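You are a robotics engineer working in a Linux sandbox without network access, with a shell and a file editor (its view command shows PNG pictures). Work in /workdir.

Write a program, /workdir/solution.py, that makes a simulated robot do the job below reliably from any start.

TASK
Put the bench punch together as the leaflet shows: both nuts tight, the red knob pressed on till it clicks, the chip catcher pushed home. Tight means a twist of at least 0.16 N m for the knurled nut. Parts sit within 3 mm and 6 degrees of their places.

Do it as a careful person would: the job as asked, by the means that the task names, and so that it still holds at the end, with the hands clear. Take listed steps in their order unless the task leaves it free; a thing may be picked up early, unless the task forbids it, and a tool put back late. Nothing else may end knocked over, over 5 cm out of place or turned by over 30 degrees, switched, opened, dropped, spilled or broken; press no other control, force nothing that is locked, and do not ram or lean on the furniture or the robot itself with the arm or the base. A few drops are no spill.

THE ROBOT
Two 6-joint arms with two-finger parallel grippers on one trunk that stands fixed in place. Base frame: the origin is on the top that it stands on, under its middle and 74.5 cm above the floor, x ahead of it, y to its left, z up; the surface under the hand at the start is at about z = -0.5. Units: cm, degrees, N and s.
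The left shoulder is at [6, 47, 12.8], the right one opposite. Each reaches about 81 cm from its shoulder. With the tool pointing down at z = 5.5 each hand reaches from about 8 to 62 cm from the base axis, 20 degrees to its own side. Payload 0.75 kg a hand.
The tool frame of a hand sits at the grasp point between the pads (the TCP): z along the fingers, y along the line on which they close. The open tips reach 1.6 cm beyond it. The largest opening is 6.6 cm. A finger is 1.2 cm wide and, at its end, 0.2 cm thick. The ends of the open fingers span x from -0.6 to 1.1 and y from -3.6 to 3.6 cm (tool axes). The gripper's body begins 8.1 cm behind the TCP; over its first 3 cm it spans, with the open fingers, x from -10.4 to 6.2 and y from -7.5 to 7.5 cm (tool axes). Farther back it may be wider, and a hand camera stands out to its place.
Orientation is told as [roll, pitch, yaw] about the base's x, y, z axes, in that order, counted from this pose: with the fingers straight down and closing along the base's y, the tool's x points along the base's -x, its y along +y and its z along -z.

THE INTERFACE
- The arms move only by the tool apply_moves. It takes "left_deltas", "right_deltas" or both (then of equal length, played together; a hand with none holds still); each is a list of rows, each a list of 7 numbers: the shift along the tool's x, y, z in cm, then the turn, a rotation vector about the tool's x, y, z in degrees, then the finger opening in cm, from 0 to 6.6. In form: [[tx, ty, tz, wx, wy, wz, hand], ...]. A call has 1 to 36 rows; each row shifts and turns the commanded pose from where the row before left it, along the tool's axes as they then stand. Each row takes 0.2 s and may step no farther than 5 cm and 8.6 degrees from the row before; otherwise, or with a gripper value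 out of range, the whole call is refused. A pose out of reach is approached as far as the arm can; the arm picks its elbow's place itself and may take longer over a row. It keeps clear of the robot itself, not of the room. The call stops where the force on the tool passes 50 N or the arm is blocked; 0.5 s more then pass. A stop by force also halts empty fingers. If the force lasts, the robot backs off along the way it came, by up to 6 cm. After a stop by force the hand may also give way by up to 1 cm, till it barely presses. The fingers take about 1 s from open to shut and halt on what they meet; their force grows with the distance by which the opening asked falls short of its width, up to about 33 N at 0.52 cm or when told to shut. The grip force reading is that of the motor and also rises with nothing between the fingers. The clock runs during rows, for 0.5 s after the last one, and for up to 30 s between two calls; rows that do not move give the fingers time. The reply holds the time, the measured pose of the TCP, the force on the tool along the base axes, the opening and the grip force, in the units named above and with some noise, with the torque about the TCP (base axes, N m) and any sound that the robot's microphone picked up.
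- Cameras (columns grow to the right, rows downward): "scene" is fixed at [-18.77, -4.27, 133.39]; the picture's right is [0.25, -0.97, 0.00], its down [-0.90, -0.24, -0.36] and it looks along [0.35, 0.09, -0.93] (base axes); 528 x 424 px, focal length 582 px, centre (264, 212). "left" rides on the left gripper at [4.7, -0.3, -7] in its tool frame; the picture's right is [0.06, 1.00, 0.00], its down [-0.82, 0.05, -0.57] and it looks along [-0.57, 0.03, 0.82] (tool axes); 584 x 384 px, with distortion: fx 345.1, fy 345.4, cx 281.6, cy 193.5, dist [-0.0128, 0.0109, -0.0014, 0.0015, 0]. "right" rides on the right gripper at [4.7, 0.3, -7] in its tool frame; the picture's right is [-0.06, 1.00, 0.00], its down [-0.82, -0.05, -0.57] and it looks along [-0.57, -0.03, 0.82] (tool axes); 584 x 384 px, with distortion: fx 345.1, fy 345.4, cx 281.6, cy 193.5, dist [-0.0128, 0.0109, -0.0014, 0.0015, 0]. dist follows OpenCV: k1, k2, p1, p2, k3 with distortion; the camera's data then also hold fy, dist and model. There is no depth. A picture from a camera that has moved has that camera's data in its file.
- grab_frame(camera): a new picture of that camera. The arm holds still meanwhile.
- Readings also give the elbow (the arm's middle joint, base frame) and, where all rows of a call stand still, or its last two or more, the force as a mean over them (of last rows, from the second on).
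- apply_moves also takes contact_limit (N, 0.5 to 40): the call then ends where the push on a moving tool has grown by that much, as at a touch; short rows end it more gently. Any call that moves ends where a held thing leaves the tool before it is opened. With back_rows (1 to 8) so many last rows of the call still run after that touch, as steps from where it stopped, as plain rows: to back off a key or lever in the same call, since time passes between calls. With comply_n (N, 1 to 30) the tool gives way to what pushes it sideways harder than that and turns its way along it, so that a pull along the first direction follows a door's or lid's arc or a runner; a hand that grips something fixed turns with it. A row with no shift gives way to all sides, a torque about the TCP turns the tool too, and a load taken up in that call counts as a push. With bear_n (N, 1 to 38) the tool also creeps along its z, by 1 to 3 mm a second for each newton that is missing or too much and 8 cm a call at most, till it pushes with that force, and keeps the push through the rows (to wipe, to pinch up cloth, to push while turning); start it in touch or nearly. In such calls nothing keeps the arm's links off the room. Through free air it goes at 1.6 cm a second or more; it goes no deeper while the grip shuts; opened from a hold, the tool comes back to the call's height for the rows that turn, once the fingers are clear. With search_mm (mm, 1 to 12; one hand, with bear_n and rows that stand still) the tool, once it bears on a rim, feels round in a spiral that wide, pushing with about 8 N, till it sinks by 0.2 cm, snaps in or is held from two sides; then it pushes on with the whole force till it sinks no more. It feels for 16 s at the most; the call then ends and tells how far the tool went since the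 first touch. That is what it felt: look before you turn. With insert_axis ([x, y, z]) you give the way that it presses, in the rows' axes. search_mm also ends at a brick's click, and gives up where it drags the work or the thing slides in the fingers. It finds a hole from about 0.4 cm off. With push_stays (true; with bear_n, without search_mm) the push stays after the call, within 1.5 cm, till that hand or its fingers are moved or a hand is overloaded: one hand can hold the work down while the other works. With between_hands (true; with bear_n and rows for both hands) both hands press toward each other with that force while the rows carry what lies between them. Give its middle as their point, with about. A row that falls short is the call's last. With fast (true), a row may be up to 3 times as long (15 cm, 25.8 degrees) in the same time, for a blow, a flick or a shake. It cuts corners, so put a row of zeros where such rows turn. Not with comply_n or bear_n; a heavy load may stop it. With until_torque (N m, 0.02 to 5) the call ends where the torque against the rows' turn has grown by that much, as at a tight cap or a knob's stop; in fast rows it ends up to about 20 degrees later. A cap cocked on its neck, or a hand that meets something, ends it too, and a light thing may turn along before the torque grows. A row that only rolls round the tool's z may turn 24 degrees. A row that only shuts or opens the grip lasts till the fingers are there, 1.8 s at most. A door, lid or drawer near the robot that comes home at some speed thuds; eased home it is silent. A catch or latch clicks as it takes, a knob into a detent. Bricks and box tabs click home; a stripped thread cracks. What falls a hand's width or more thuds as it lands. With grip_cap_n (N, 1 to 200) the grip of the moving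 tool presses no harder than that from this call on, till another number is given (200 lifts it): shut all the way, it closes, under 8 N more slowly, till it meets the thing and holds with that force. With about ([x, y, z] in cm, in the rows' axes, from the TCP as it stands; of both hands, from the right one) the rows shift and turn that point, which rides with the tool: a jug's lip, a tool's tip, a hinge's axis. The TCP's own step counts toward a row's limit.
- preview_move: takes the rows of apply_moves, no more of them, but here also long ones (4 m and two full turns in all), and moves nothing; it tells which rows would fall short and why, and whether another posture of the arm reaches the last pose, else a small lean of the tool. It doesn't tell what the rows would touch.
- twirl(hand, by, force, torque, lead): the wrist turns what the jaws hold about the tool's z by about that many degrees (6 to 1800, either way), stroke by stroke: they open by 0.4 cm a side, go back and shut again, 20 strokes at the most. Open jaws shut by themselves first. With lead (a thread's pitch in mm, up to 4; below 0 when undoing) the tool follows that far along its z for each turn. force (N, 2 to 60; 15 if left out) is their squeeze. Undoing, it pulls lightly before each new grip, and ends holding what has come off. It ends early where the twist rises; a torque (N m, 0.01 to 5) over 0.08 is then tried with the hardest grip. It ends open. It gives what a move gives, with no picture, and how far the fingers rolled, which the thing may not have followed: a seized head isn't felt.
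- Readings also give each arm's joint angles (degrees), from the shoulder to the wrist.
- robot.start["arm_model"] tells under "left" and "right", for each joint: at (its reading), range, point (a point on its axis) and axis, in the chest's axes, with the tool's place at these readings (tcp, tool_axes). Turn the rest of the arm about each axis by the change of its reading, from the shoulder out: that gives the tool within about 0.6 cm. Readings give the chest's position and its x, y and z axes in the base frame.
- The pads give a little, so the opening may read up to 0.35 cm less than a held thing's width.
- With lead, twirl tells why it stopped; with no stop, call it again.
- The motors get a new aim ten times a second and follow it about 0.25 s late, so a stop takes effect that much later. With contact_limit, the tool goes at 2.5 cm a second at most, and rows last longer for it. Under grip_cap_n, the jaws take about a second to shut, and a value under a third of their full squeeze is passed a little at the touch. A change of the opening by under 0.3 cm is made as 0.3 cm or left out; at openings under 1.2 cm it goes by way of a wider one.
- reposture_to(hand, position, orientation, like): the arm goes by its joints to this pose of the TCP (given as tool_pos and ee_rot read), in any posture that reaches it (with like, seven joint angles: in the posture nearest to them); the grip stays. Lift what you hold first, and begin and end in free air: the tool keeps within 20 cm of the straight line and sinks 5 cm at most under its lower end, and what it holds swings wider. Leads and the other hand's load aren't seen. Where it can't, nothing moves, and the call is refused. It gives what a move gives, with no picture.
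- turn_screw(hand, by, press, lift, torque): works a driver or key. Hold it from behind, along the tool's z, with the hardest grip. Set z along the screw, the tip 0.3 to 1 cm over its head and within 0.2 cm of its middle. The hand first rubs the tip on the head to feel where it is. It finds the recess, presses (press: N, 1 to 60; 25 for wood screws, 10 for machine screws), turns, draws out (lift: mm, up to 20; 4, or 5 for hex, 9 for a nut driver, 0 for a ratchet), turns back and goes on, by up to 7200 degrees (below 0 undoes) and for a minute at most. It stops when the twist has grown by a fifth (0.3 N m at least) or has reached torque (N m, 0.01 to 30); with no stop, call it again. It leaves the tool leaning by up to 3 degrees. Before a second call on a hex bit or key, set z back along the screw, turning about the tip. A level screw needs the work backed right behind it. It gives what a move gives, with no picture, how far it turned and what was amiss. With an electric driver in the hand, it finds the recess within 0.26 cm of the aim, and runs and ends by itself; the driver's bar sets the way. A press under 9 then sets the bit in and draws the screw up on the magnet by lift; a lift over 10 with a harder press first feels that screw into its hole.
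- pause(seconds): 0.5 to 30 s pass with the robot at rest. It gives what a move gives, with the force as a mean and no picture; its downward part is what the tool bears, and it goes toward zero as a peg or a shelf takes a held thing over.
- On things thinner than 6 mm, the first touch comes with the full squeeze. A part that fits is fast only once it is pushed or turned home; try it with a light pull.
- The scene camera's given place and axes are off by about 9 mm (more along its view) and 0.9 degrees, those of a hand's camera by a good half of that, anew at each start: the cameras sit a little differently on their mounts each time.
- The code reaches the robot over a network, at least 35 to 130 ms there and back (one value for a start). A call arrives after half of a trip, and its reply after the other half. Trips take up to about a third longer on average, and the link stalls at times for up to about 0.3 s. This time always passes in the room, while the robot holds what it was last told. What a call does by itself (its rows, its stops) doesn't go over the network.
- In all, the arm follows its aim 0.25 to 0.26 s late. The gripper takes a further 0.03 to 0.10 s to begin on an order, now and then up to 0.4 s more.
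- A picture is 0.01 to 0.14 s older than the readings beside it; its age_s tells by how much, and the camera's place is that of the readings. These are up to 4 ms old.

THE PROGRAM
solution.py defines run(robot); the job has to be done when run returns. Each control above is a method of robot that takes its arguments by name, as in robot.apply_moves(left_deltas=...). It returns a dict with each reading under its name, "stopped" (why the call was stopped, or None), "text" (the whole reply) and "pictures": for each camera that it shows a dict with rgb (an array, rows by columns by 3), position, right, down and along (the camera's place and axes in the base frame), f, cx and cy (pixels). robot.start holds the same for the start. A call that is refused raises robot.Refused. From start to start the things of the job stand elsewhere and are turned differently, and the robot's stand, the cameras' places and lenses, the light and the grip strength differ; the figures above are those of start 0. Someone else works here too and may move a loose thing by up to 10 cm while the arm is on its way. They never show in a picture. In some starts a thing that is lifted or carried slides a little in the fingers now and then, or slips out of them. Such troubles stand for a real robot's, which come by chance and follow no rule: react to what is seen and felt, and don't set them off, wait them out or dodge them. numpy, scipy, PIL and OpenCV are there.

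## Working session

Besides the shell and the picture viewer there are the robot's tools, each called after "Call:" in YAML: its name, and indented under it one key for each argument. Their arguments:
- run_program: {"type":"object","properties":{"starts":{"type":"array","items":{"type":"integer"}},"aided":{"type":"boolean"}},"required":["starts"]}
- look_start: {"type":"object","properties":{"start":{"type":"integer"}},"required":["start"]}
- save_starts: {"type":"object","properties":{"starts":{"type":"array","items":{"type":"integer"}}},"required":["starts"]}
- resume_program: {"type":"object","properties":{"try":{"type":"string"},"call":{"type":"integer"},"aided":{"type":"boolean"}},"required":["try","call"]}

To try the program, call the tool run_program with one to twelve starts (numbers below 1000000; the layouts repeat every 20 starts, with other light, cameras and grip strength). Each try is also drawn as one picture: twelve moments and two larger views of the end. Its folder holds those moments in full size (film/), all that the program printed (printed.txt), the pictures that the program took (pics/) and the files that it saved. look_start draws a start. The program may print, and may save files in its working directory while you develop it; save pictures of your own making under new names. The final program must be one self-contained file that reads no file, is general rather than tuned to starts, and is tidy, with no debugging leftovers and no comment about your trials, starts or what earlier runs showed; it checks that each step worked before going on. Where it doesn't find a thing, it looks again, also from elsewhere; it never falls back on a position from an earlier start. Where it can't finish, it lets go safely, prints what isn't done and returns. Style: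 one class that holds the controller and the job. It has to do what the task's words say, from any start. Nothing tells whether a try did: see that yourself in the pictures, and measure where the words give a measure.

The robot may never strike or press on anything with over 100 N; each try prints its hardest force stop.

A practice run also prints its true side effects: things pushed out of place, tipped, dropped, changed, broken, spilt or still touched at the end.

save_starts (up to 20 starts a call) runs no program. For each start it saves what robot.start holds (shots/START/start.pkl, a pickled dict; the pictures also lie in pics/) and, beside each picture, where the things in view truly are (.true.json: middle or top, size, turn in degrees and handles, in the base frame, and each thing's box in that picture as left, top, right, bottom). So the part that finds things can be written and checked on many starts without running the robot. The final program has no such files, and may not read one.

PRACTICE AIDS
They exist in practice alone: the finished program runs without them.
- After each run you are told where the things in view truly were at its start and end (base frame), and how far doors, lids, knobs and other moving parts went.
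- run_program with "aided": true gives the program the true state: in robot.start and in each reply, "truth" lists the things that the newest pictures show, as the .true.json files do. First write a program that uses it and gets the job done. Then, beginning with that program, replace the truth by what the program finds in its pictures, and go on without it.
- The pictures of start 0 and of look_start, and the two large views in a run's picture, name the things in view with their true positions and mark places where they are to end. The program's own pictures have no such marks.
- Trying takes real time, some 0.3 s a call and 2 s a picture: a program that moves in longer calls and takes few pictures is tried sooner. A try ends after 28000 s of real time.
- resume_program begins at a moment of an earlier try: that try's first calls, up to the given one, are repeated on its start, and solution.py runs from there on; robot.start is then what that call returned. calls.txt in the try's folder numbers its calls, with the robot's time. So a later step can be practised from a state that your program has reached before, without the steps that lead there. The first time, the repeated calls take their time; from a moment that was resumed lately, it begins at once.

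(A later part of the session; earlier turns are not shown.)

View /workdir/tmp/a.png

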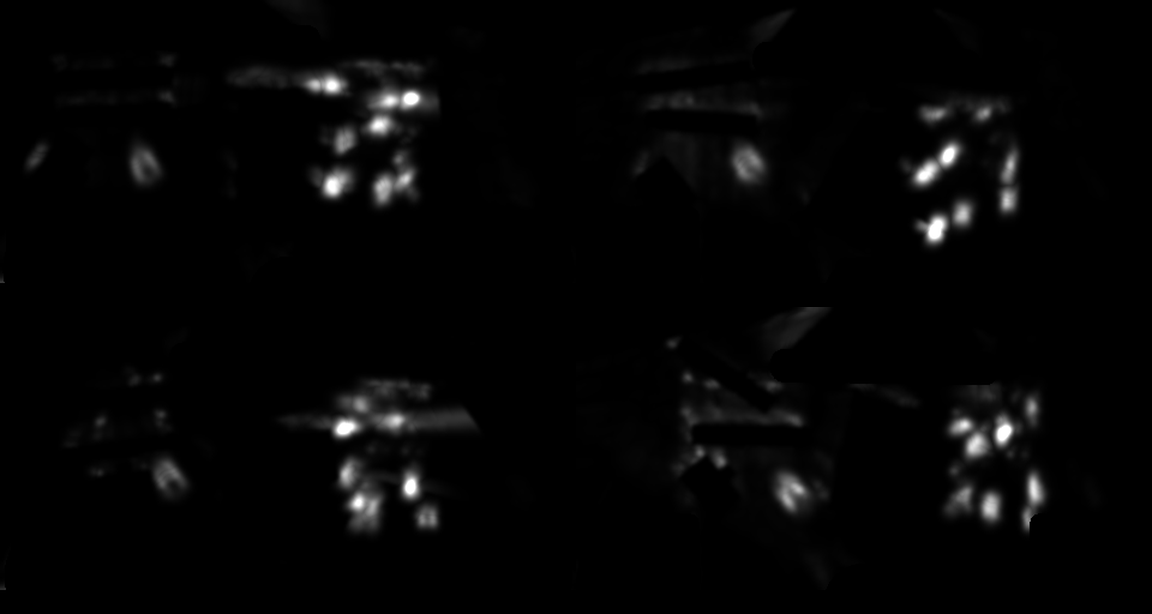

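```bash
cd /workdir && wc -l src/*.py dev/*.py && cat build.py && ls runs | tail -30
```

```text
    76 src/a_math.py
   245 src/b_edges.py
   100 src/c_arm.py
   111 src/d_parts.py
   209 src/f_move.py
   433 src/g_see.py
   173 src/h_hand.py
   163 src/i_job.py
    41 dev/ba.py
    20 dev/ba0.py
    28 dev/ba1.py
    14 dev/ba2.py
    17 dev/body.py
    18 dev/cal0.py
    61 dev/dbg.py
    26 dev/err.py
    15 dev/err2.py
    19 dev/fake.py
    36 dev/fing.py
     8 dev/fr.py
    24 dev/fr2.py
    11 dev/fr3.py
    46 dev/lib0.py
    34 dev/meas.py
    29 dev/meas2.py
    10 dev/moved.py
    11 dev/path.py
     7 dev/pics.py
    30 dev/prev.py
    14 dev/t.py
    18 dev/t_cal.py
    21 dev/t_cal2.py
    10 dev/t_fake.py
    16 dev/t_gat.py
    14 dev/t_id.py
    16 dev/t_plan.py
    19 dev/t_spr.py
    30 dev/t_sur.py
    72 dev/v.py
    76 dev/x_aid.py
    34 dev/x_data.py
     5 dev/x_full.py
    24 dev/x_prev.py
    83 dev/x_res.py
  2467 total
"""build.py            -> final solution.py (no debug lines)
   build.py dev [exp]  -> solution.py with logging, run() taken from dev/<exp>.py"""
import sys,glob
def text(dev):
    s=''.join(open(f).read() for f in sorted(glob.glob('/workdir/src/*.py')))
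    if dev: return "import os,sys;os.environ['OPENBLAS_NUM_THREADS']='1';sys.path.insert(0,'/workdir/dev');import dbg;from dbg import log;"+s
    return ''.join(l for l in s.splitlines(True) if not l.rstrip().endswith('#dbg'))
if __name__=='__main__':
    dev=len(sys.argv)>1
    s=text(dev)
    if dev: s+='\n\n'+open('/workdir/dev/%s.py'%(sys.argv[2] if len(sys.argv)>2 else 'x_full')).read()
    compile(s,'solution.py','exec');open('/workdir/solution.py','w').write(s);print(len(s.splitlines()),'lines')
004_start0
005_start0
005_start2
006_start0
007_start1
008_start1
009_start0
009_start13
009_start15
009_start19
009_start27
009_start7
010_start27
011_start20
011_start21
011_start22
011_start23
011_start24
011_start25
011_start28
011_start29
011_start30
011_start31
012_start0
013_start20
013_start21
013_start27
013_start29
013_start33
013_start35
```

```bash
cd /workdir && cat src/a_math.py src/b_edges.py
```

```text
import itertools
from types import SimpleNamespace as Record

import cv2
import numpy as np
from numpy.linalg import inv, norm
from scipy.sparse.csgraph import dijkstra
from scipy.spatial.distance import cdist
from scipy.spatial.transform import Rotation

EX, EY, EZ = np.eye(3)
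DEG = np.pi / 180


# ---------------------------------------------------------------------------- poses (4 x 4, cm)

def frame(rotation=np.eye(3), position=(0, 0, 0)):
    pose = np.eye(4)
    pose[:3, :3], pose[:3, 3] = rotation, position
    return pose


def shift(*offset):
    return frame(position=np.hstack(offset))


def turn(axis, degrees):
    return frame(cv2.Rodrigues(np.asarray(axis, float) * degrees * DEG)[0])


def from_twist(twist):
    """Pose from a shift (cm) and a rotation vector (degrees)."""
    return frame(cv2.Rodrigues(np.asarray(twist[3:], float) * DEG)[0], twist[:3])


def to_twist(pose):
    return np.r_[pose[:3, 3], Rotation.from_matrix(pose[:3, :3]).as_rotvec(degrees=True)]


def adjoint(pose):
    """The matrix that takes a twist along a pose's own axes to the frame in which the pose is given."""
    rotation = pose[:3, :3]
    return np.block([[rotation, np.cross(pose[:3, 3], rotation.T).T * DEG], [np.zeros((3, 3)), rotation]])


def apply(pose, points):
    return np.asarray(points, float) @ pose[:3, :3].T + pose[:3, 3]


def unit(vectors):
    return vectors / np.maximum(norm(vectors, axis=-1, keepdims=True), 1e-9)


def angle_between(a, b):
    return np.arccos(np.clip(unit(a) @ unit(b), -1, 1)) / DEG


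def swing(a, b):
    """The smallest rotation that takes direction a to direction b."""
    axis = np.cross(unit(a), unit(b))
    if norm(axis) < 1e-9:
        axis = np.cross(a, [0.6, 0.8, 0.1])
    return turn(unit(axis), angle_between(a, b))


def about(point, motion):
    return shift(point) @ motion @ shift(-np.asarray(point, float))


def heading(vector):
    return np.arctan2(vector[1], vector[0]) / DEG


def blend(a, b, share):
    rotation = to_twist(inv(a) @ b)[3:] * share
    return frame(a[:3, :3] @ turn(rotation, 1)[:3, :3], a[:3, 3] + share * (b[:3, 3] - a[:3, 3]))


# ---------------------------------------------------------------------------- shapes and their edges

def make_shape(boxes=(), rods=(), rings=(), lines=(), spacing=0.3):
    """A rigid thing made of boxes (x0, x1, y0, y1, z0, z1) and upright rods (x, y, r, z0, z1).

    rings (x, y, r, z) and lines (from, to) are further edges, such as the mouths of holes.
    """
    boxes, rods = np.reshape(boxes, (-1, 3, 2)).astype(float), np.reshape(rods, (-1, 5)).astype(float)
    shape = Record(boxes=boxes, rods=rods, spacing=spacing)
    points, tangents = [], []

    def along(a, b):
        count = max(2, int(norm(b - a) / spacing))
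        return a + np.outer((np.arange(count) + 0.5) / count, b - a)

    for box, axis, i, j in itertools.product(boxes, range(3), (0, 1), (0, 1)):
        u, v = (axis + 1) % 3, (axis + 2) % 3
        ends = np.zeros((2, 3))
        ends[:, axis], ends[:, u], ends[:, v] = box[axis], box[u, i], box[v, j]
        edge = along(*ends)
        filled = sum(distance_to(shape, edge + a * np.eye(3)[u] + b * np.eye(3)[v]) < 0
                     for a in (-0.02, 0.02) for b in (-0.02, 0.02))
        points.append(edge[filled % 2 == 1])
        tangents.append(np.tile(np.eye(3)[axis], (len(points[-1]), 1)))
    for a, b in np.reshape(lines, (-1, 2, 3)).astype(float):
        points.append(along(a, b))
        tangents.append(np.tile(unit(b - a), (len(points[-1]), 1)))
    for x, y, radius, z in [*rings, *((*rod[:3], z) for rod in rods for z in rod[3:])]:
        angles = np.linspace(0, 2 * np.pi, max(20, int(2 * np.pi * radius / spacing)), endpoint=False)
        outward = np.c_[np.cos(angles), np.sin(angles), 0 * angles]
        points.append([x, y, z] + radius * outward)
        tangents.append(np.cross(EZ, outward))
    shape.points, shape.tangents = np.vstack(points), np.vstack(tangents)
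    shape.low, shape.high = shape.points.min(0), shape.points.max(0)
    shape.middle = (shape.low + shape.high) / 2
    return shape


def distance_to(shape, points):
    """Signed distance from points in the shape's own frame to its surface."""
    nearest = np.full(len(points), np.inf)
    excesses = [np.maximum(box[:, 0] - points, points - box[:, 1]) for box in shape.boxes]
    excesses += [np.c_[np.hypot(points[:, 0] - x, points[:, 1] - y) - radius,
                       np.maximum(z0 - points[:, 2], points[:, 2] - z1)] for x, y, radius, z0, z1 in shape.rods]
    for excess in excesses:
        nearest = np.minimum(nearest, norm(np.maximum(excess, 0), axis=1) + np.minimum(excess.max(1), 0))
    return nearest


def hidden_by(shape, points, eye, margin):
    """Which of the points the shape, grown by margin, hides from the eye (all in the shape's frame)."""
    rays = eye - points
    rays[np.abs(rays) < 1e-9] = 1e-9
    hidden = np.zeros(len(points), bool)
    for box in shape.boxes:
        a, b = (box[:, 0] - margin - points) / rays, (box[:, 1] + margin - points) / rays
        hidden |= np.maximum(np.minimum(a, b).max(1), 0) < np.minimum(np.maximum(a, b).min(1), 1)
    for x, y, radius, z0, z1 in shape.rods:
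        offset, square = points[:, :2] - [x, y], (rays[:, :2] ** 2).sum(1)
        middle = -(offset * rays[:, :2]).sum(1) / square
        half = np.sqrt(np.maximum(middle ** 2 - ((offset ** 2).sum(1) - (radius + margin) ** 2) / square, 0))
        a, b = (z0 - margin - points[:, 2]) / rays[:, 2], (z1 + margin - points[:, 2]) / rays[:, 2]
        hidden |= (np.maximum(np.maximum(np.minimum(a, b), middle - half), 0)
                   < np.minimum(np.minimum(np.maximum(a, b), middle + half), 1))
    return hidden


def outline(shape, eye):
    """Points and tangents of the edges that a shape shows to an eye given in its own frame."""
    points, tangents = [shape.points], [shape.tangents]
    for x, y, radius, z0, z1 in shape.rods:
        offset = eye[:2] - [x, y]
        if norm(offset) > 1.5 * radius:
            count = max(2, int((z1 - z0) / shape.spacing))
            heights = z0 + (np.arange(count) + 0.5) / count * (z1 - z0)
            for side in (-1, 1):
                angle = np.arctan2(offset[1], offset[0]) + side * np.arccos(radius / norm(offset))
                points.append([x + radius * np.cos(angle), y + radius * np.sin(angle), 0] + np.outer(heights, EZ))
                tangents.append(np.tile(EZ, (count, 1)))
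    points, tangents = np.vstack(points), np.vstack(tangents)
    seen = ~hidden_by(shape, points, eye, -0.015)
    return points[seen], tangents[seen]


# ---------------------------------------------------------------------------- fitting shapes to pictures

def make_view(picture):
    """An undistorted picture, with its tones in linear light: brightness and two colour differences."""
    lens = np.array([[picture["f"], 0, picture["cx"] - 0.5],
                     [0, picture.get("fy", picture["f"]), picture["cy"] - 0.5], [0, 0, 1]])
    rgb = np.asarray(picture["rgb"], np.float32)
    if "dist" in picture:
        maps = cv2.initUndistortRectifyMap(lens, np.asarray(picture["dist"], float), None, lens,
                                           rgb.shape[1::-1], cv2.CV_32FC1)
        rgb = np.clip(cv2.remap(rgb, *maps, cv2.INTER_CUBIC, borderMode=cv2.BORDER_REPLICATE), 0, 255)
    red, green, blue = cv2.split(cv2.GaussianBlur(rgb ** 2, (0, 0), 0.7))
    tones = cv2.merge([(red + 2 * green + blue) / 4, 1.2 * (red - blue), 1.2 * (green - (red + blue) / 2)])
    return Record(rgb=np.uint8(rgb), tones=tones, lens=lens, free=np.ones(rgb.shape[:2], np.uint8),
                  blockers=[], fields={})


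def as_contrast(change, brightness):
    """A change of tone scaled so that edges in the shade count as much as those in the light."""
    level = np.sqrt(brightness + 25)
    return change / (2 * level * (level + 60))


def camera_pose(picture):
    axes = np.c_[picture["right"], picture["down"], picture["along"]]
    return frame(Rotation.from_matrix(axes).as_matrix(), picture["position"])


def project(view, points):
    return points[..., :2] / np.maximum(points[..., 2:], 0.1) * view.lens.diagonal()[:2] + view.lens[:2, 2]


def sample(image, pixels, border=cv2.BORDER_REPLICATE):
    pixels = np.asarray(pixels, np.float32)
    values = cv2.remap(image, pixels.reshape(len(pixels), -1, 2), None, cv2.INTER_LINEAR, borderMode=border)
    return values.reshape(pixels.shape[:-1] + image.shape[2:])


def in_sight(view, points, own=None):
    """Which points (camera frame) lie in the picture, hidden neither by the fingers nor by a known thing."""
    seen = points[:, 2] > 2
    if seen.any():
        seen &= sample(view.free, project(view, points), cv2.BORDER_CONSTANT) > 0
    for thing, thing_from_camera in view.blockers:
        if thing is not own and seen.any():
            seen[seen] = ~hidden_by(thing.shape, apply(thing_from_camera, points[seen]), thing_from_camera[:3, 3], 0.03)
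    return seen


def visible_edges(view, thing, camera_from_thing):
    """Edge points of a thing that a view should show: (own frame, pixels, normals in the picture)."""
    points, tangents = outline(thing.shape, inv(camera_from_thing)[:3, 3])
    local = apply(camera_from_thing, points)
    seen = in_sight(view, local, thing)
    points, local = points[seen], local[seen]
    pixels = project(view, local)
    run = unit(project(view, local + 0.01 * tangents[seen] @ camera_from_thing[:3, :3].T) - pixels)
    return points, pixels, run[:, ::-1] * [-1, 1]


def edge_strength(view, pixels, normals, reach):
    """Change of tone and brightness at each edge point, every half pixel from -reach to reach along its normal."""
    offsets = np.arange(-reach - 0.5, reach + 0.75, 0.5)
    spots = pixels[:, None] + offsets[:, None] * normals[:, None]
    run = (normals[:, ::-1] * [1, -1])[:, None]
    profile = sum(sample(view.tones, spots + side * run) for side in (-1.2, 0, 1.2)) / 3
    return offsets[1:-1], norm(profile[:, 2:] - profile[:, :-2], axis=2), profile[:, 2:-2, 0]


def nearest_edges(view, pixels, normals, reach):
    """For each edge point, how far along its normal the likeliest real edge lies, and a weight for it."""
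    offsets, strength, brightness = edge_strength(view, pixels, normals, reach)
    left, middle, right = strength[:, :-2], strength[:, 1:-1], strength[:, 2:]
    contrast = np.minimum(as_contrast(middle, brightness), 0.15)
    merit = np.where((middle >= left) & (middle > right) & (contrast > 0.012), np.sqrt(contrast), 0)
    best = np.arange(len(pixels)), np.argmax(merit * np.exp(-(offsets[1:-1] / reach) ** 2), axis=1)
    bend = np.minimum(left[best] - 2 * middle[best] + right[best], -1e-6)
    found = offsets[1:-1][best[1]] + np.clip(0.25 * (left[best] - right[best]) / bend, -0.25, 0.25)
    return found, np.minimum(merit[best] ** 2 / 0.05, 1)


def fit_pose(pose, sightings, spread, reaches=(8, 5, 3, 2, 2), prior=None):
    """Adjust a pose until model edges lie on the edges in the pictures.

    A sighting (view, thing, before, after) has the thing at before @ pose @ after in the view's camera frame.
    spread is how far (cm, degrees, along the pose's own axes) the result may plausibly lie from prior.
    Returns the pose, the share of edge points that met an edge, their number, and the covariance.
    """
    prior = pose if prior is None else prior
    stiffness = np.diag(1 / np.asarray(spread, float) ** 2)
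    result = Record(pose=pose, share=0.0, count=0, covariance=inv(stiffness))
    for reach in reaches:
        slopes, gaps, weights = [], [], []
        for view, thing, before, after in sightings:
            mount = before @ pose
            points, pixels, normals = visible_edges(view, thing, mount @ after)
            if len(points):
                points = apply(after, points)
                local = apply(mount, points)
                pull = normals * view.lens.diagonal()[:2] / local[:, 2:]
                pull = np.c_[pull, -(pull * local[:, :2]).sum(1) / local[:, 2]] @ mount[:3, :3]
                gap, weight = nearest_edges(view, pixels, normals, reach)
                slopes.append(np.c_[pull, np.cross(points, pull) * DEG])
                gaps.append(gap)
                weights.append(weight)
        if not gaps:
            break
        slopes, gaps, weights = np.vstack(slopes), np.hstack(gaps), np.hstack(weights)
        strayed, step, noise = to_twist(inv(prior) @ pose), np.zeros(6), max(1.0, reach / 3)
        for scale in np.maximum(np.array([1, 0.5, 0.3, 0.2, 0.2]) * reach, 0.5):
            trust = weights / (1 + ((gaps - slopes @ step) / scale) ** 2) ** 2 / noise ** 2
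            normal = slopes.T @ (slopes * trust[:, None]) + stiffness
            step = np.linalg.solve(normal, slopes.T @ (trust * gaps) - stiffness @ strayed)
        pose = pose @ from_twist(step)
        met = np.sqrt(weights) * (np.abs(gaps - slopes @ step) < 1.0)
        result = Record(pose=pose, share=met.mean(), count=met.sum(), covariance=inv(normal))
    return result


def edge_field(view, blur):
    """Thin edges as vectors at twice their angle, smeared out by blur pixels, for coarse matching."""
    if not view.fields:
        gx, gy = (cv2.Scharr(view.tones, -1, i, 1 - i, scale=1 / 32) for i in (1, 0))
        doubled = np.dstack([(gx * gx - gy * gy).sum(2), 2 * (gx * gy).sum(2)])
        strength = as_contrast(np.sqrt(norm(doubled, axis=2)), view.tones[..., 0])
        angle = np.arctan2(doubled[..., 1], doubled[..., 0]) / 2
        grid, across = np.dstack(np.indices(angle.shape)[::-1]), np.dstack([np.cos(angle), np.sin(angle)])
        near = np.maximum(*(sample(strength, grid + side * across) for side in (-1, 1)))
        far = np.minimum(*(sample(strength, grid + side * across) for side in (-3, 3)))
        crest = (strength >= near) * np.sqrt(np.clip((strength - far - 0.008) / 0.04, 0, 1))
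        view.fields[0] = np.int8(100 * unit(doubled) * (crest * view.free)[..., None])
    if blur not in view.fields:
        smeared = cv2.GaussianBlur(np.float32(view.fields[0]), (0, 0), blur) * blur * 2.5
        view.fields[blur] = np.int16(np.dstack([smeared * view.free[..., None], view.free]))
    return view.fields[blur]


def match_shifts(view, points, tangents, offsets, blur):
    """How well edge points (camera frame) meet the picture's edges at each offset: (sum of fits, points in sight)."""
    field, sums, counts = edge_field(view, blur), [], []
    (fx, _, cx), (_, fy, cy), _ = view.lens.tolist()
    points, (tx, ty, tz) = np.float32(points), np.float32(tangents).T
    for batch in np.array_split(np.float32(offsets), 1 + len(offsets) // 500):
        x, y, z = (batch[:, i, None] + points[:, i] for i in range(3))
        x, y = x / np.maximum(z, 0.01), y / np.maximum(z, 0.01)
        columns, rows, du, dv = x * fx + cx, y * fy + cy, tx - tz * x, ty - tz * y
        found = cv2.remap(field, columns, rows, cv2.INTER_NEAREST)
        fits = (found[..., 0] * (dv * dv - du * du) - found[..., 1] * 2 * du * dv) / (du * du + dv * dv + 1e-9)
        sums.append(np.minimum(fits / 100, 1).sum(1))
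        counts.append(found[..., 2].sum(1))
    return np.hstack(sums), np.hstack(counts)


def lattice(xs, ys, zs=(0,)):
    return np.stack(np.meshgrid(xs, ys, zs, indexing="ij"), -1).reshape(-1, 3).astype(float)


def span(limit, step):
    return np.arange(-round(limit / step), round(limit / step) + 1) * step
```

```bash
cd /workdir && cat src/c_arm.py src/d_parts.py
```

```text
# ---------------------------------------------------------------------------- the arms

SIDES = {"left": 1, "right": -1}
FINGERS_DOWN = turn(EY, 180)
JOINT_AXES = (2, 1, 1, 2, 1, 2)
STIFFNESS = np.array([0.75, 4.6, 4.0, 0.18, 0.65, 0.18])      # N m for each degree that a joint lags its aim
FRICTION_LAG = np.array([0.27, 0.75, 0.4, 0.1, 0.1, 0.22])    # degrees of lag that friction alone holds
RUN_UP = np.array([0.25, 0.4, 0.4, 0.4, 0.4, 0.7])            # degrees that each joint turns to be sure of its lag
OPEN = 6.6
PADS = np.array([0.33, 0, 1.15])                              # where the fingertips hold a part, in the tool frame
LEEWAY = 1.1                                                  # how much wider than a part the fingers open
TRAVEL_GAP, ARM_GAP = 2.6, 3.0
LIFT = 4.0 * EZ                                               # frees any part from its holder
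REGRIP = 2.5                                                  # what setting a part down costs in a plan
STAND = make_shape(boxes=[(-14, 17, y - 10.5, y + 10.5, -2, 0) for y in (-47, 47)],
                   rods=[(0, 0, 5.8, -2, 3), (0, 0, 2.5, 0, 90),
                         *((6, y, radius, 0, top) for y in (-47, 47) for radius, top in ((10.3, 0.7), (9, 8), (6.2, 16)))])


def make_chain(start, hand):
    """Link lengths and joint ranges of one arm; the left arm's angles are counted like the right one's."""
    model = start["arm_model"][hand]
    points, used = np.array(model["point"]), [0, 1, 3, 4, 5, 6]
    upper = points[3] - points[1]
    return Record(shoulder=points[1] + start["chest position"], upper=norm(upper), fore=norm(points[5] - points[3]),
                  hand=norm(model["tcp"] - points[5]), crook=angle_between(upper, EZ) * np.sign(
                      upper[:2] @ (points[5] - points[1])[:2]) - model["at"][1],
                  limits=np.array(model["range"])[used], used=used,
                  signs=np.where(np.array(JOINT_AXES) == 2, -SIDES[hand], 1))


def link_frames(chain, joints):
    """The frames of the six joints and, last, of the tool."""
    links = (chain.shoulder, (0, 0, 0), turn(EY, chain.crook)[:3, 2] * chain.upper, EZ * chain.fore, (0, 0, 0), (0, 0, 0))
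    pose, frames = np.eye(4), []
    for link, axis, angle in zip(links, JOINT_AXES, joints):
        pose = pose @ frame(cv2.Rodrigues(np.eye(3)[axis] * angle * DEG)[0], link)
        frames.append(pose)
    return frames + [pose @ shift(0, 0, chain.hand)]


def forward(chain, joints):
    return link_frames(chain, joints)[-1]


def jacobian(chain, joints):
    """Shift (cm) and turn (rad) of the tool along the base axes for one radian of each joint."""
    *frames, tool = link_frames(chain, joints)
    axes = np.array([pose[:3, axis] for pose, axis in zip(frames, JOINT_AXES)])
    return np.c_[np.cross(axes, tool[:3, 3] - np.array(frames)[:, :3, 3]), axes].T


def inverse(chain, pose):
    """Joint angles, elbow up and wrist bent forward, for a pose of the tool; None beyond the arm's length."""
    wrist = pose[:3, 3] - chain.hand * pose[:3, 2] - chain.shoulder
    span = norm(wrist)
    if not 3 < span < chain.upper + chain.fore - 0.05:
        return None
    raised = np.arccos((chain.upper ** 2 + span ** 2 - chain.fore ** 2) / (2 * chain.upper * span)) / DEG
    lowered = np.arccos((chain.fore ** 2 + span ** 2 - chain.upper ** 2) / (2 * chain.fore * span)) / DEG
    slope, waist = angle_between(wrist, EZ), heading(wrist)
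    shoulder = slope - raised - chain.crook
    rest = (turn(EZ, waist) @ turn(EY, slope + lowered))[:3, :3].T @ pose[:3, :3]
    return np.array([waist, shoulder, slope + lowered - shoulder, heading(rest[:, 2]),
                     np.arccos(np.clip(rest[2, 2], -1, 1)) / DEG, heading([-rest[2, 0], rest[2, 1]])])


def finger_edges(width):
    """The edges of both fingers that the hand's own camera sees, in the tool frame."""
    lines = np.array([[(0.87, -0.01, 1.56), (-0.118, -0.01, 1.56)], [(-0.118, -0.015, 1.56), (-1.768, 0.446, -3)],
                      [(0.87, 0.2, 1.56), (1.466, 1.49, -1.4)]]) + EY * width / 2
    return Record(shape=make_shape(lines=np.vstack([lines, lines * [1, -1, 1]]), spacing=0.12))


def mask_fingers(view, camera_from_tool, width):
    blade = [(0.87, 0, 1.54), (-0.11, 0, 1.54), (0.87, 0.19, 1.54), (-2.3, 0.6, -4.5), (1.95, 2.56, -3.85),
             (1.95, 0.55, -3.85), (-2.3, 3, -4.5)]
    knuckle = list(itertools.product((1.0, 2.85), (0.5, 3.2), (-3.85, -5.2)))
    for corners, side in ((blade, 1), (blade, -1), (knuckle, -1)):
        pixels = project(view, apply(camera_from_tool, (corners + EY * width / 2) * [1, side, 1]))
        hull = cv2.convexHull(np.round(pixels).astype(np.int32))
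        cv2.fillConvexPoly(view.free, hull, 0)
        cv2.polylines(view.free, [hull], True, 0, 7)


def gripper_spheres(width, lens):
    """Spheres (x, y, z, radius) in the tool frame that cover the gripper; the finger ends come first."""
    spheres = []
    for z in (1.42, 1.05, 0.55, -0.1, -0.95, -2.0, -3.2, -4.6, -6.5):
        rise = 1.54 - max(z, -4.6)
        radius = min(0.1 + 0.17 * rise, 1.1)
        for x in np.linspace(radius - 0.11 - 0.363 * rise, 0.87 + 0.2 * rise + 0.8 * (z < -4) - radius, 3):
            spheres += [(x, side * (width / 2 + 0.1 * rise + radius), z, radius) for side in (-1, 1)]
    spheres += [(x, y, -9.3, 1.35) for x in (-1, 1) for y in np.linspace(-6.4, 6.4, 9)]
    spheres += [(*(lens + [0.5, 0, -0.7]), 1.3), (3.3, 0, -8.7, 1.0), (5.2, 0, -8.0, 1.1)]
    spheres += [(x, y, z, 2.2) for x, z in ((-9.7, -12.6), (-7.3, -13.6)) for y in (-1.5, 1.5)]
    spheres += [(-0.7, 0, z, 3.6) for z in (-12.5, -16)] + [(0, 0, -20, 4.5)]
    return np.array(spheres)


# ---------------------------------------------------------------------------- the things on the bench
# Each thing's frame is in the middle of its underside, z up as the leaflet shows it. The base's slot faces -y.

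POST_X, DIE_X = 10.2, 4.0
FLOOR_Z, ROOF_Z, DECK_Z, PEDESTAL_Z, POST_Z = 0.52, 2.52, 3.4, 4.49, 11.92
PAIR = (-1, 1)
ROUND = ("bush", "spring", "pin", "nut", "knob")
FLAT = ("bar", "guide", "catcher")
BOARDS = ("parts board", "bar board")
FIXTURES = ("base", *BOARDS)
SOLID = ("base", *FLAT, *ROUND)
ROUND_PARTS = 9
SURE = 18                                                     # merit of a fit that leaves no doubt


def mirrored(x0, x1, *rest):
    return [(-x1, -x0, *rest), (x0, x1, *rest)]


SHAPES = {
    "base": make_shape(
        boxes=[(-11.8, 11.8, -5, 5, 0.22, FLOOR_Z), *mirrored(6.04, 11.8, -5, 5, 0.4, ROOF_Z),
               *mirrored(5.65, 7, -3.95, 4.9, 0.4, ROOF_Z), (-7, 7, 3.5, 5, 0.4, ROOF_Z),
               (-11.8, 11.8, -2.98, 5, ROOF_Z, DECK_Z), (-10, 10, 1.36, 2.97, DECK_Z, PEDESTAL_Z),
               *mirrored(9.14, 11.54, -1.98, 2.97, DECK_Z, PEDESTAL_Z)],
        rods=[(s * POST_X, 0, 0.395, PEDESTAL_Z, POST_Z - 0.05) for s in PAIR],
        rings=[(s * DIE_X, 0, 0.76, DECK_Z) for s in PAIR]),
    "bush": make_shape(rods=[(0, 0, 0.67, 0, 0.82), (0, 0, 1.1, 0.8, 1.7)],
                       rings=[(0, 0, 0.31, 0), (0, 0, 0.31, 1.7)], spacing=0.13),
    "guide": make_shape(boxes=[(-11.39, 11.39, -1.79, 1.79, 0, 1.36)],
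                        rods=[(s * DIE_X, 0, 0.45, 1.36, 1.8) for s in PAIR],
                        rings=[(s * x, 0, r, z) for s in PAIR for x, r, z in (
                            (POST_X, 0.42, 0), (POST_X, 0.42, 1.36), (DIE_X, 0.31, 0), (DIE_X, 0.31, 1.8))]),
    "spring": make_shape(rods=[(0, 0, 0.82, 0.08, 2.32)], rings=[(0, 0, 0.64, 0.08), (0, 0, 0.64, 2.32)], spacing=0.13),
    "pin": make_shape(rods=[(0, 0, 0.3, 0.08, 3.62), (0, 0, 0.85, 3.6, 4.6)], rings=[(0, 0, 0.75, 4.7)], spacing=0.13),
    "bar": make_shape(boxes=[(-11.38, 11.38, -1.99, 1.99, 0, 1.09)], rods=[(0, 0, 0.4, 1.09, 2.05)],
                      rings=[(s * POST_X, 0, 0.44, z) for s in PAIR for z in (0, 1.09)]),
    "nut": make_shape(rods=[(0, 0, 0.81, 0, 0.42), (0, 0, 1.34, 0.4, 1.4)],
                      rings=[(0, 0, 0.43, 0), (0, 0, 0.43, 1.4)], spacing=0.13),
    "knob": make_shape(rods=[(0, 0, 1.11, 0, 1.35), (0, 0, 2.17, 1.33, 2.18)], spacing=0.2),
    "catcher": make_shape(boxes=[(-5.4, 5.4, -2.15, 4.42, 0, 0.2), *mirrored(5.22, 5.4, -2.15, 4.42, 0, 1.8),
                                 (-5.4, 5.4, -2.15, -1.97, 0, 1.8), (-5.4, 5.4, 4.24, 4.42, 0, 1.8),
                                 (-1.18, 1.18, -4.45, -2.15, 0.25, 1.5)]),
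    "parts board": make_shape(
        boxes=[(-8.48, 8.48, -13.48, 13.48, 0, 0.8), *mirrored(1.91, 5.09, -4.09, -0.91, 0.8, 1.68),
               *mirrored(2.11, 4.89, 8.11, 10.89, 0.8, 3.58)],
        rods=[(s * 3.5, 3.5, 0.4, 0.8, 1.9) for s in PAIR],
        rings=[(s * 3.5, y, r, z) for s in PAIR for y, r, z in ((-2.5, 0.76, 1.68), (9.5, 0.345, 3.58))], spacing=0.4),
    "bar board": make_shape(boxes=[(-12.48, 12.48, -13.48, 13.48, 0, 0.8), *mirrored(6.1, 6.9, 0.05, 4.65, 0.8, 1.78),
                                   *mirrored(6.1, 6.9, 7.65, 12.2, 0.8, 1.78)], spacing=0.4),
    "leaflet": make_shape(boxes=[(-21, 21, 0, 29.7, -0.3, 0)], spacing=0.7),
}

# The ways in which a round part may come to rest: its tilt, and in how many directions that is tried.
RESTS = {
    "bush": ((0, 1), (30, 6), (62, 12), (90, 12), (120, 12), (150, 6), (180, 1)),
    "spring": ((0, 1), (30, 6), (62, 12), (90, 13)),
    "pin": ((0, 1), (66, 24), (82, 24), (97, 24), (180, 1)),
    "nut": ((0, 1), (25, 6), (50, 12), (90, 12), (125, 12), (155, 6), (180, 1)),
    "knob": ((0, 1), (28, 8), (54, 14), (90, 14), (150, 8), (180, 1)),
}

# Where the pads can hold each part, how wide it is there, and at which turns about its own z.
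# Only the first hold serves to fit the part; the others serve to lay it down more handily.
HOLDS = {
    "bush": [((0, 0, z), 2.18, [0]) for z in (1.32, 0.95)],
    "guide": [((x, 0, 0.7), 3.58, [0]) for x in (0, -2.2, 2.2)],
    "spring": [((0, 0, 1.3), 1.64, [0])],
    "pin": [((0, 0, z), 1.69, [0]) for z in (4.15, 3.8)],
    "bar": [((x, 0, 0.6), 3.98, [0]) for x in (0, -2.6, 2.6)],
    "nut": [((0, 0, z), 2.64, [0]) for z in (0.85, 0.55)],
    "knob": [((0, 0, z), 4.36, [0]) for z in (1.6, 1.4)],
    "catcher": [((0, -3.6, 0.95), 2.36, [90, 270]), ((0, 4.33, 1.0), 0.2, [0, 180]),
                *(((s * 5.31, 0.8, 1.0), 0.2, [90, 270]) for s in PAIR)],
}

# The turns that leave a part looking the same.
SPINS = [turn(EZ, angle) for angle in range(0, 360, 15)]
SYMMETRIES = {**dict.fromkeys(ROUND, SPINS), "guide": SPINS[::12], "bar": SPINS[::12], "catcher": SPINS[:1],
              "spring": SPINS + [about(1.2 * EZ, turn(EY, 180)) @ spin for spin in SPINS]}

# The leaflet's steps: part, its place on the base, and where, seen from that place, it starts to fit.
STEPS = [Record(kind=kind, seat=shift(place), entry=entry) for kind, place, entry in (
    *(("bush", (s * DIE_X, 0, 2.6), 0.8 * EZ) for s in PAIR),
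    ("guide", (0, 0, PEDESTAL_Z), (POST_Z - PEDESTAL_Z) * EZ),
    *(("spring", (s * DIE_X, 0, 5.9), 0.45 * EZ) for s in PAIR),
    *(("pin", (s * DIE_X, 0, 4.7), 1.6 * EZ) for s in PAIR),
    ("bar", (0, 0, 9.4), (POST_Z - 9.4) * EZ),
    *(("nut", (s * POST_X, 0, 10.5), (POST_Z - 10.5) * EZ) for s in PAIR),
    ("knob", (0, 0, 10.5), 0.96 * EZ),
    ("catcher", (0, -1.0, FLOOR_Z), -7.0 * EY))]

# The places (x, y) that the left hand's camera looks at to see its half of the bench.
SURVEY = np.array([(15, 14), (28, 14), (41, 14), (41, 27), (28, 27), (15, 27), (20, 38), (30, 40), (41, 40)])
WIDE_SURVEY = np.array([(11, 30), (11, 10), (25, 5), (38, 5), (36, 20), (24, 22), (26, 37), (28, 52), (42, 48), (48, 35), (48, 20)])


def make_thing(kind, pose=None, merit=0):
    return Record(kind=kind, shape=SHAPES[kind], pose=pose, merit=merit, step=None, seat=None)


def middle_of(thing):
    return apply(thing.pose, thing.shape.middle)


def resting(shape, attitude):
    """A shape in an attitude, with its middle over the origin and its lowest point at z = 0."""
    x, y, _ = apply(attitude, shape.middle)
    return shift(-x, -y, -apply(attitude, shape.points)[:, 2].min()) @ attitude
```

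```bash
cd /workdir && cat src/f_move.py
```

```text
class PunchAssembler:
    """Drives both arms and puts the bench punch together."""

    def __init__(self, robot):
        self.robot = robot
        self.hands = [Record(name=name, chain=make_chain(robot.start, name), offsets=np.zeros(6), play=np.zeros(6),
                             sag=np.zeros(6), opening=OPEN, held=None, tried=[]) for name in SIDES]
        self.things = [make_thing(kind) for kind in SHAPES if kind not in ROUND]
        self.base = self.all_of("base")[0]
        self.sightings, self.last_seen = [], {}
        self.table = -0.5
        self.take_readings(robot.start)
        for hand in self.hands:
            hand.aim = hand.read.copy()
            hand.told_mount = inv(camera_pose(robot.start["pictures"][hand.name])) @ forward(hand.chain, hand.read)
            hand.mount = hand.finger_mount = hand.told_mount

    def all_of(self, *kinds):
        return [thing for thing in self.things if thing.kind in kinds]

    # ------------------------------------------------------------------------ talking to the robot

    def take_readings(self, reply):
        self.reply = reply
        for hand in self.hands:
            rotation = Rotation.from_euler("xyz", reply[hand.name + "_ee_rot"], degrees=True).as_matrix()
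            joints = np.array(reply[hand.name + "_joint angles"])[hand.chain.used] * hand.chain.signs
            finer = inverse(hand.chain, frame(rotation, reply[hand.name + "_tool_pos"]) @ FINGERS_DOWN)
            hand.read = finer if finer is not None and np.abs(finer - joints).max() < 2 else joints
            hand.width = reply[hand.name + "_width"]

    def joints(self, hand):
        return hand.read + hand.offsets

    def tool(self, hand):
        return forward(hand.chain, self.joints(hand))

    def other(self, hand):
        return self.hands[self.hands[0] is hand]

    def send(self, hand, aims, touching=False, **options):
        """Play a row for each of the aims, which are joint angles as the motors count them.

        A joint lags its aim by its play within the friction, which follows from the aims, and by its sag under
        weight, which is learned from every move in free air.
        """
        pose, rows = forward(hand.chain, hand.aim), []
        for aim in aims:
            goal = forward(hand.chain, aim)
            step = to_twist(inv(pose) @ goal)
            for left in range(int(max(norm(step[:3]) / 4.8, norm(step[3:]) / 8.4)) + 1, 0, -1):
                following = blend(pose, goal, 1 / left)
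                rows.append([*np.round(to_twist(inv(pose) @ following), 6).tolist(), float(hand.opening)])
                pose = following
            hand.play, hand.aim = np.clip(hand.play + aim - hand.aim, -FRICTION_LAG, FRICTION_LAG), np.array(aim)
        for first in range(0, len(rows), 36):
            self.take_readings(self.robot.apply_moves(**{hand.name + "_deltas": rows[first:first + 36]}, **options))
            if self.reply["stopped"] or "out of reach" in self.reply["text"]:
                hand.aim, hand.play = hand.read.copy(), np.clip(-hand.sag, -FRICTION_LAG, FRICTION_LAG)
                return False
        if not touching:
            hand.sag = hand.aim - hand.read - hand.play
        return True

    def set_opening(self, hand, opening):
        hand.opening = float(np.clip(opening, 0, OPEN))
        self.send(hand, [hand.aim] * 2)

    # ------------------------------------------------------------------------ reach and clearance

    def solve(self, hand, pose):
        """Joint angles for a pose of the tool, or None unless it lies comfortably within reach."""
        joints = inverse(hand.chain, pose)
        if joints is None or joints[2] < 30 or joints[4] < 12 or abs(joints[3]) > 110:
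            return None
        read = joints - hand.offsets
        return joints if np.all((read > hand.chain.limits[:, 0] + 4) & (read < hand.chain.limits[:, 1] - 4)) else None

    def arm_spheres(self, hand, joints, spheres):
        frames = link_frames(hand.chain, joints)
        links = [frames[a][:3, 3] + share * (frames[a + 1][:3, 3] - frames[a][:3, 3])
                 for a, share in ((2, 0.8), (2, 0.6), (2, 0.4), (2, 0.2), (2, 0))]
        return np.vstack([apply(frames[-1], spheres[:, :3]), links]), np.r_[spheres[:, 3], [4.0] * len(links)]

    def clearances(self, hand, path, opening, load=None, ignore=()):
        """For each set of joint angles, the room around each sphere of the arm and of a load (thing, grip)."""
        spheres = gripper_spheres(opening, inv(hand.mount)[:3, 3])
        if load:
            points = load[0].shape.points
            points = apply(load[1], points[::1 + len(points) // 90])
            spheres = np.vstack([spheres, np.c_[points, np.zeros(len(points))]])
        placed = [self.arm_spheres(hand, joints, spheres) for joints in path]
        centres, radii = np.vstack([centre for centre, _ in placed]), placed[0][1]
        room = np.minimum(centres[:, 2] - self.table, self.room_at(centres, ignore))
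        partner = self.other(hand)
        others, sizes = self.arm_spheres(partner, self.joints(partner),
                                         gripper_spheres(partner.width, inv(partner.mount)[:3, 3]))
        room = np.minimum(room, (cdist(centres, others) - sizes).min(1) - ARM_GAP)
        return room.reshape(len(path), -1) - radii

    def room_at(self, points, ignore=()):
        """Distance from points to the robot's stand and all things known to lie about."""
        room = distance_to(STAND, points)
        for thing in self.things:
            if thing.pose is not None and not any(thing is skipped for skipped in ignore):
                local = apply(inv(thing.pose), points)
                near = np.all((local > thing.shape.low - 8) & (local < thing.shape.high + 8), axis=1)
                if near.any():
                    room[near] = np.minimum(room[near], distance_to(thing.shape, local[near]))
        return room

    def load_of(self, hand):
        return (hand.held, hand.grip) if hand.held else None

    # ------------------------------------------------------------------------ moving

    def raised(self, hand, joints, height):
        """Joint angles with the tool at least so high above the table, drawn in where the reach needs it."""
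        pose = forward(hand.chain, joints)
        rise = self.table + height - pose[2, 3]
        if rise <= 0:
            return joints
        inward = unit((hand.chain.shoulder - pose[:3, 3]) * [1, 1, 0])
        for pull in (0, 0.15, 0.3, 0.5):
            higher = self.solve(hand, shift(rise * (EZ + pull * inward)) @ pose)
            if higher is not None and np.abs(higher - joints).max() < 90:
                return higher
        return joints - np.eye(6)[1] * rise / max(norm(pose[:3, 3] - hand.chain.shoulder), 30) / DEG

    def leg(self, hand, a, b, pace):
        """Joint angles from a to b in rows of at most about pace cm, easing in and out."""
        ends = [forward(hand.chain, joints)[:3, 3] for joints in (a, (a + b) / 2, b)]
        length = max(norm(np.diff(ends, axis=0), axis=1).sum(), 0.4 * np.abs(b - a).max())
        shares = np.linspace(0, 1, int(1.3 * length / pace + np.sqrt(length / pace)) + 2)[1:]
        return [a + (b - a) * (share - 0.8 * np.sin(2 * np.pi * share) / (2 * np.pi)) for share in shares]

    def route(self, hand, goal):
        """Corner points of the lowest way to the goal that keeps clear of everything, or None."""
        start, best = self.joints(hand), (-0.3, None)
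        for height, folded in itertools.product((0, 7, 11, 15, 19, 23, 28), (0, 1)):
            corners = [start, self.raised(hand, start, height), self.raised(hand, goal, height), goal]
            if folded:
                middle = (corners[1] + corners[2]) / 2
                corners.insert(2, self.raised(hand, middle + [0, -18, 26, 0, -8, 0], height))
            path = [start] + [joints for a, b in zip(corners, corners[1:]) for joints in self.leg(hand, a, b, 2.0)]
            room = self.clearances(hand, path, hand.width, self.load_of(hand)).min(1)
            gone = np.r_[0, np.cumsum(np.abs(np.diff(path, axis=0)).max(1))]
            wanted = np.minimum(TRAVEL_GAP, np.minimum(room[0] + 0.04 * gone, room[-1] + 0.04 * (gone[-1] - gone)) - 0.1)
            spare = (room - wanted).min()
            if spare >= 0:
                return corners
            best = max(best, (spare, corners), key=lambda option: option[0])
        return best[1]

    def travel(self, hand, goal):
        corners = self.route(hand, goal)
        if corners is None:
            raise RuntimeError("no clear way for the %s arm" % hand.name)
        path = [joints for a, b in zip(corners, corners[1:]) if np.abs(b - a).max() > 1e-6
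                for joints in self.leg(hand, a, b, 2.8 if hand.held else 3.8)]
        if path and not self.follow(hand, path):
            raise RuntimeError("the %s arm was stopped on its way" % hand.name)

    def park(self, hand):
        goal = np.array([12 * SIDES[hand.name], -22, 105, 0, 90, 0.0])
        if np.abs(self.joints(hand) - goal)[:3].max() > 5:
            goal[5] = np.clip(self.joints(hand)[5], -90, 90)
            self.travel(hand, goal)

    def follow(self, hand, path, **options):
        """Take the joints through true angles, allowing for their sag and friction."""
        aims, play, last = [], hand.play, self.joints(hand)
        for joints in path:
            way = np.clip((joints - last) / 0.12, -1, 1)
            play = play + way ** 2 * (np.sign(way) * FRICTION_LAG - play)
            last = np.where(np.abs(way) == 1, joints, last)
            aims.append(joints - hand.offsets + hand.sag + play)
        return self.send(hand, aims + aims[-1:], **options)

    def reach(self, hand, pose):
        joints = inverse(hand.chain, pose)
        if joints is None:
            raise RuntimeError("out of the %s arm's reach" % hand.name)
        return joints

    def glide(self, hand, pose, pace=1.0, **options):
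        """Move the tool straight from where it truly is to a pose, by pace cm a row."""
        here = self.tool(hand)
        count = int(norm(pose[:3, 3] - here[:3, 3]) / pace) + 1
        return self.follow(hand, [self.reach(hand, blend(here, pose, (row + 1) / count)) for row in range(count)], **options)

    def sneak(self, hand, pose, away):
        """Come to a pose exactly: from a little way off, with every joint turning one way only, in ever shorter steps."""
        goal = self.reach(hand, pose)
        way = goal - self.reach(hand, shift(away) @ pose)
        way = np.where(way < 0, -1, 1) * np.maximum(np.abs(way), RUN_UP)
        self.follow(hand, np.linspace(self.joints(hand), goal - 1.3 * way, 4)[1:])
        for stage, share in enumerate((0.75, 0.3, 0, 0)):
            start = self.joints(hand)
            rest = goal - share * way - start
            if stage == 3 and (self.tool(hand) - pose)[:3, 3] @ unit(away) < 0.13:
                break
            ahead = rest * way <= 0
            lag = np.where(ahead, hand.play, np.sign(way) * FRICTION_LAG) + hand.sag - hand.offsets
            aims = list(np.linspace(start, start + rest * ~ahead, 6)[1:] + lag)
            self.send(hand, aims + aims[-1:], touching=stage == 3)
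        log("    sneak", stage, apply(self.tool(hand) - pose, PADS), (self.joints(hand) - goal) * np.sign(way))  #dbg
```

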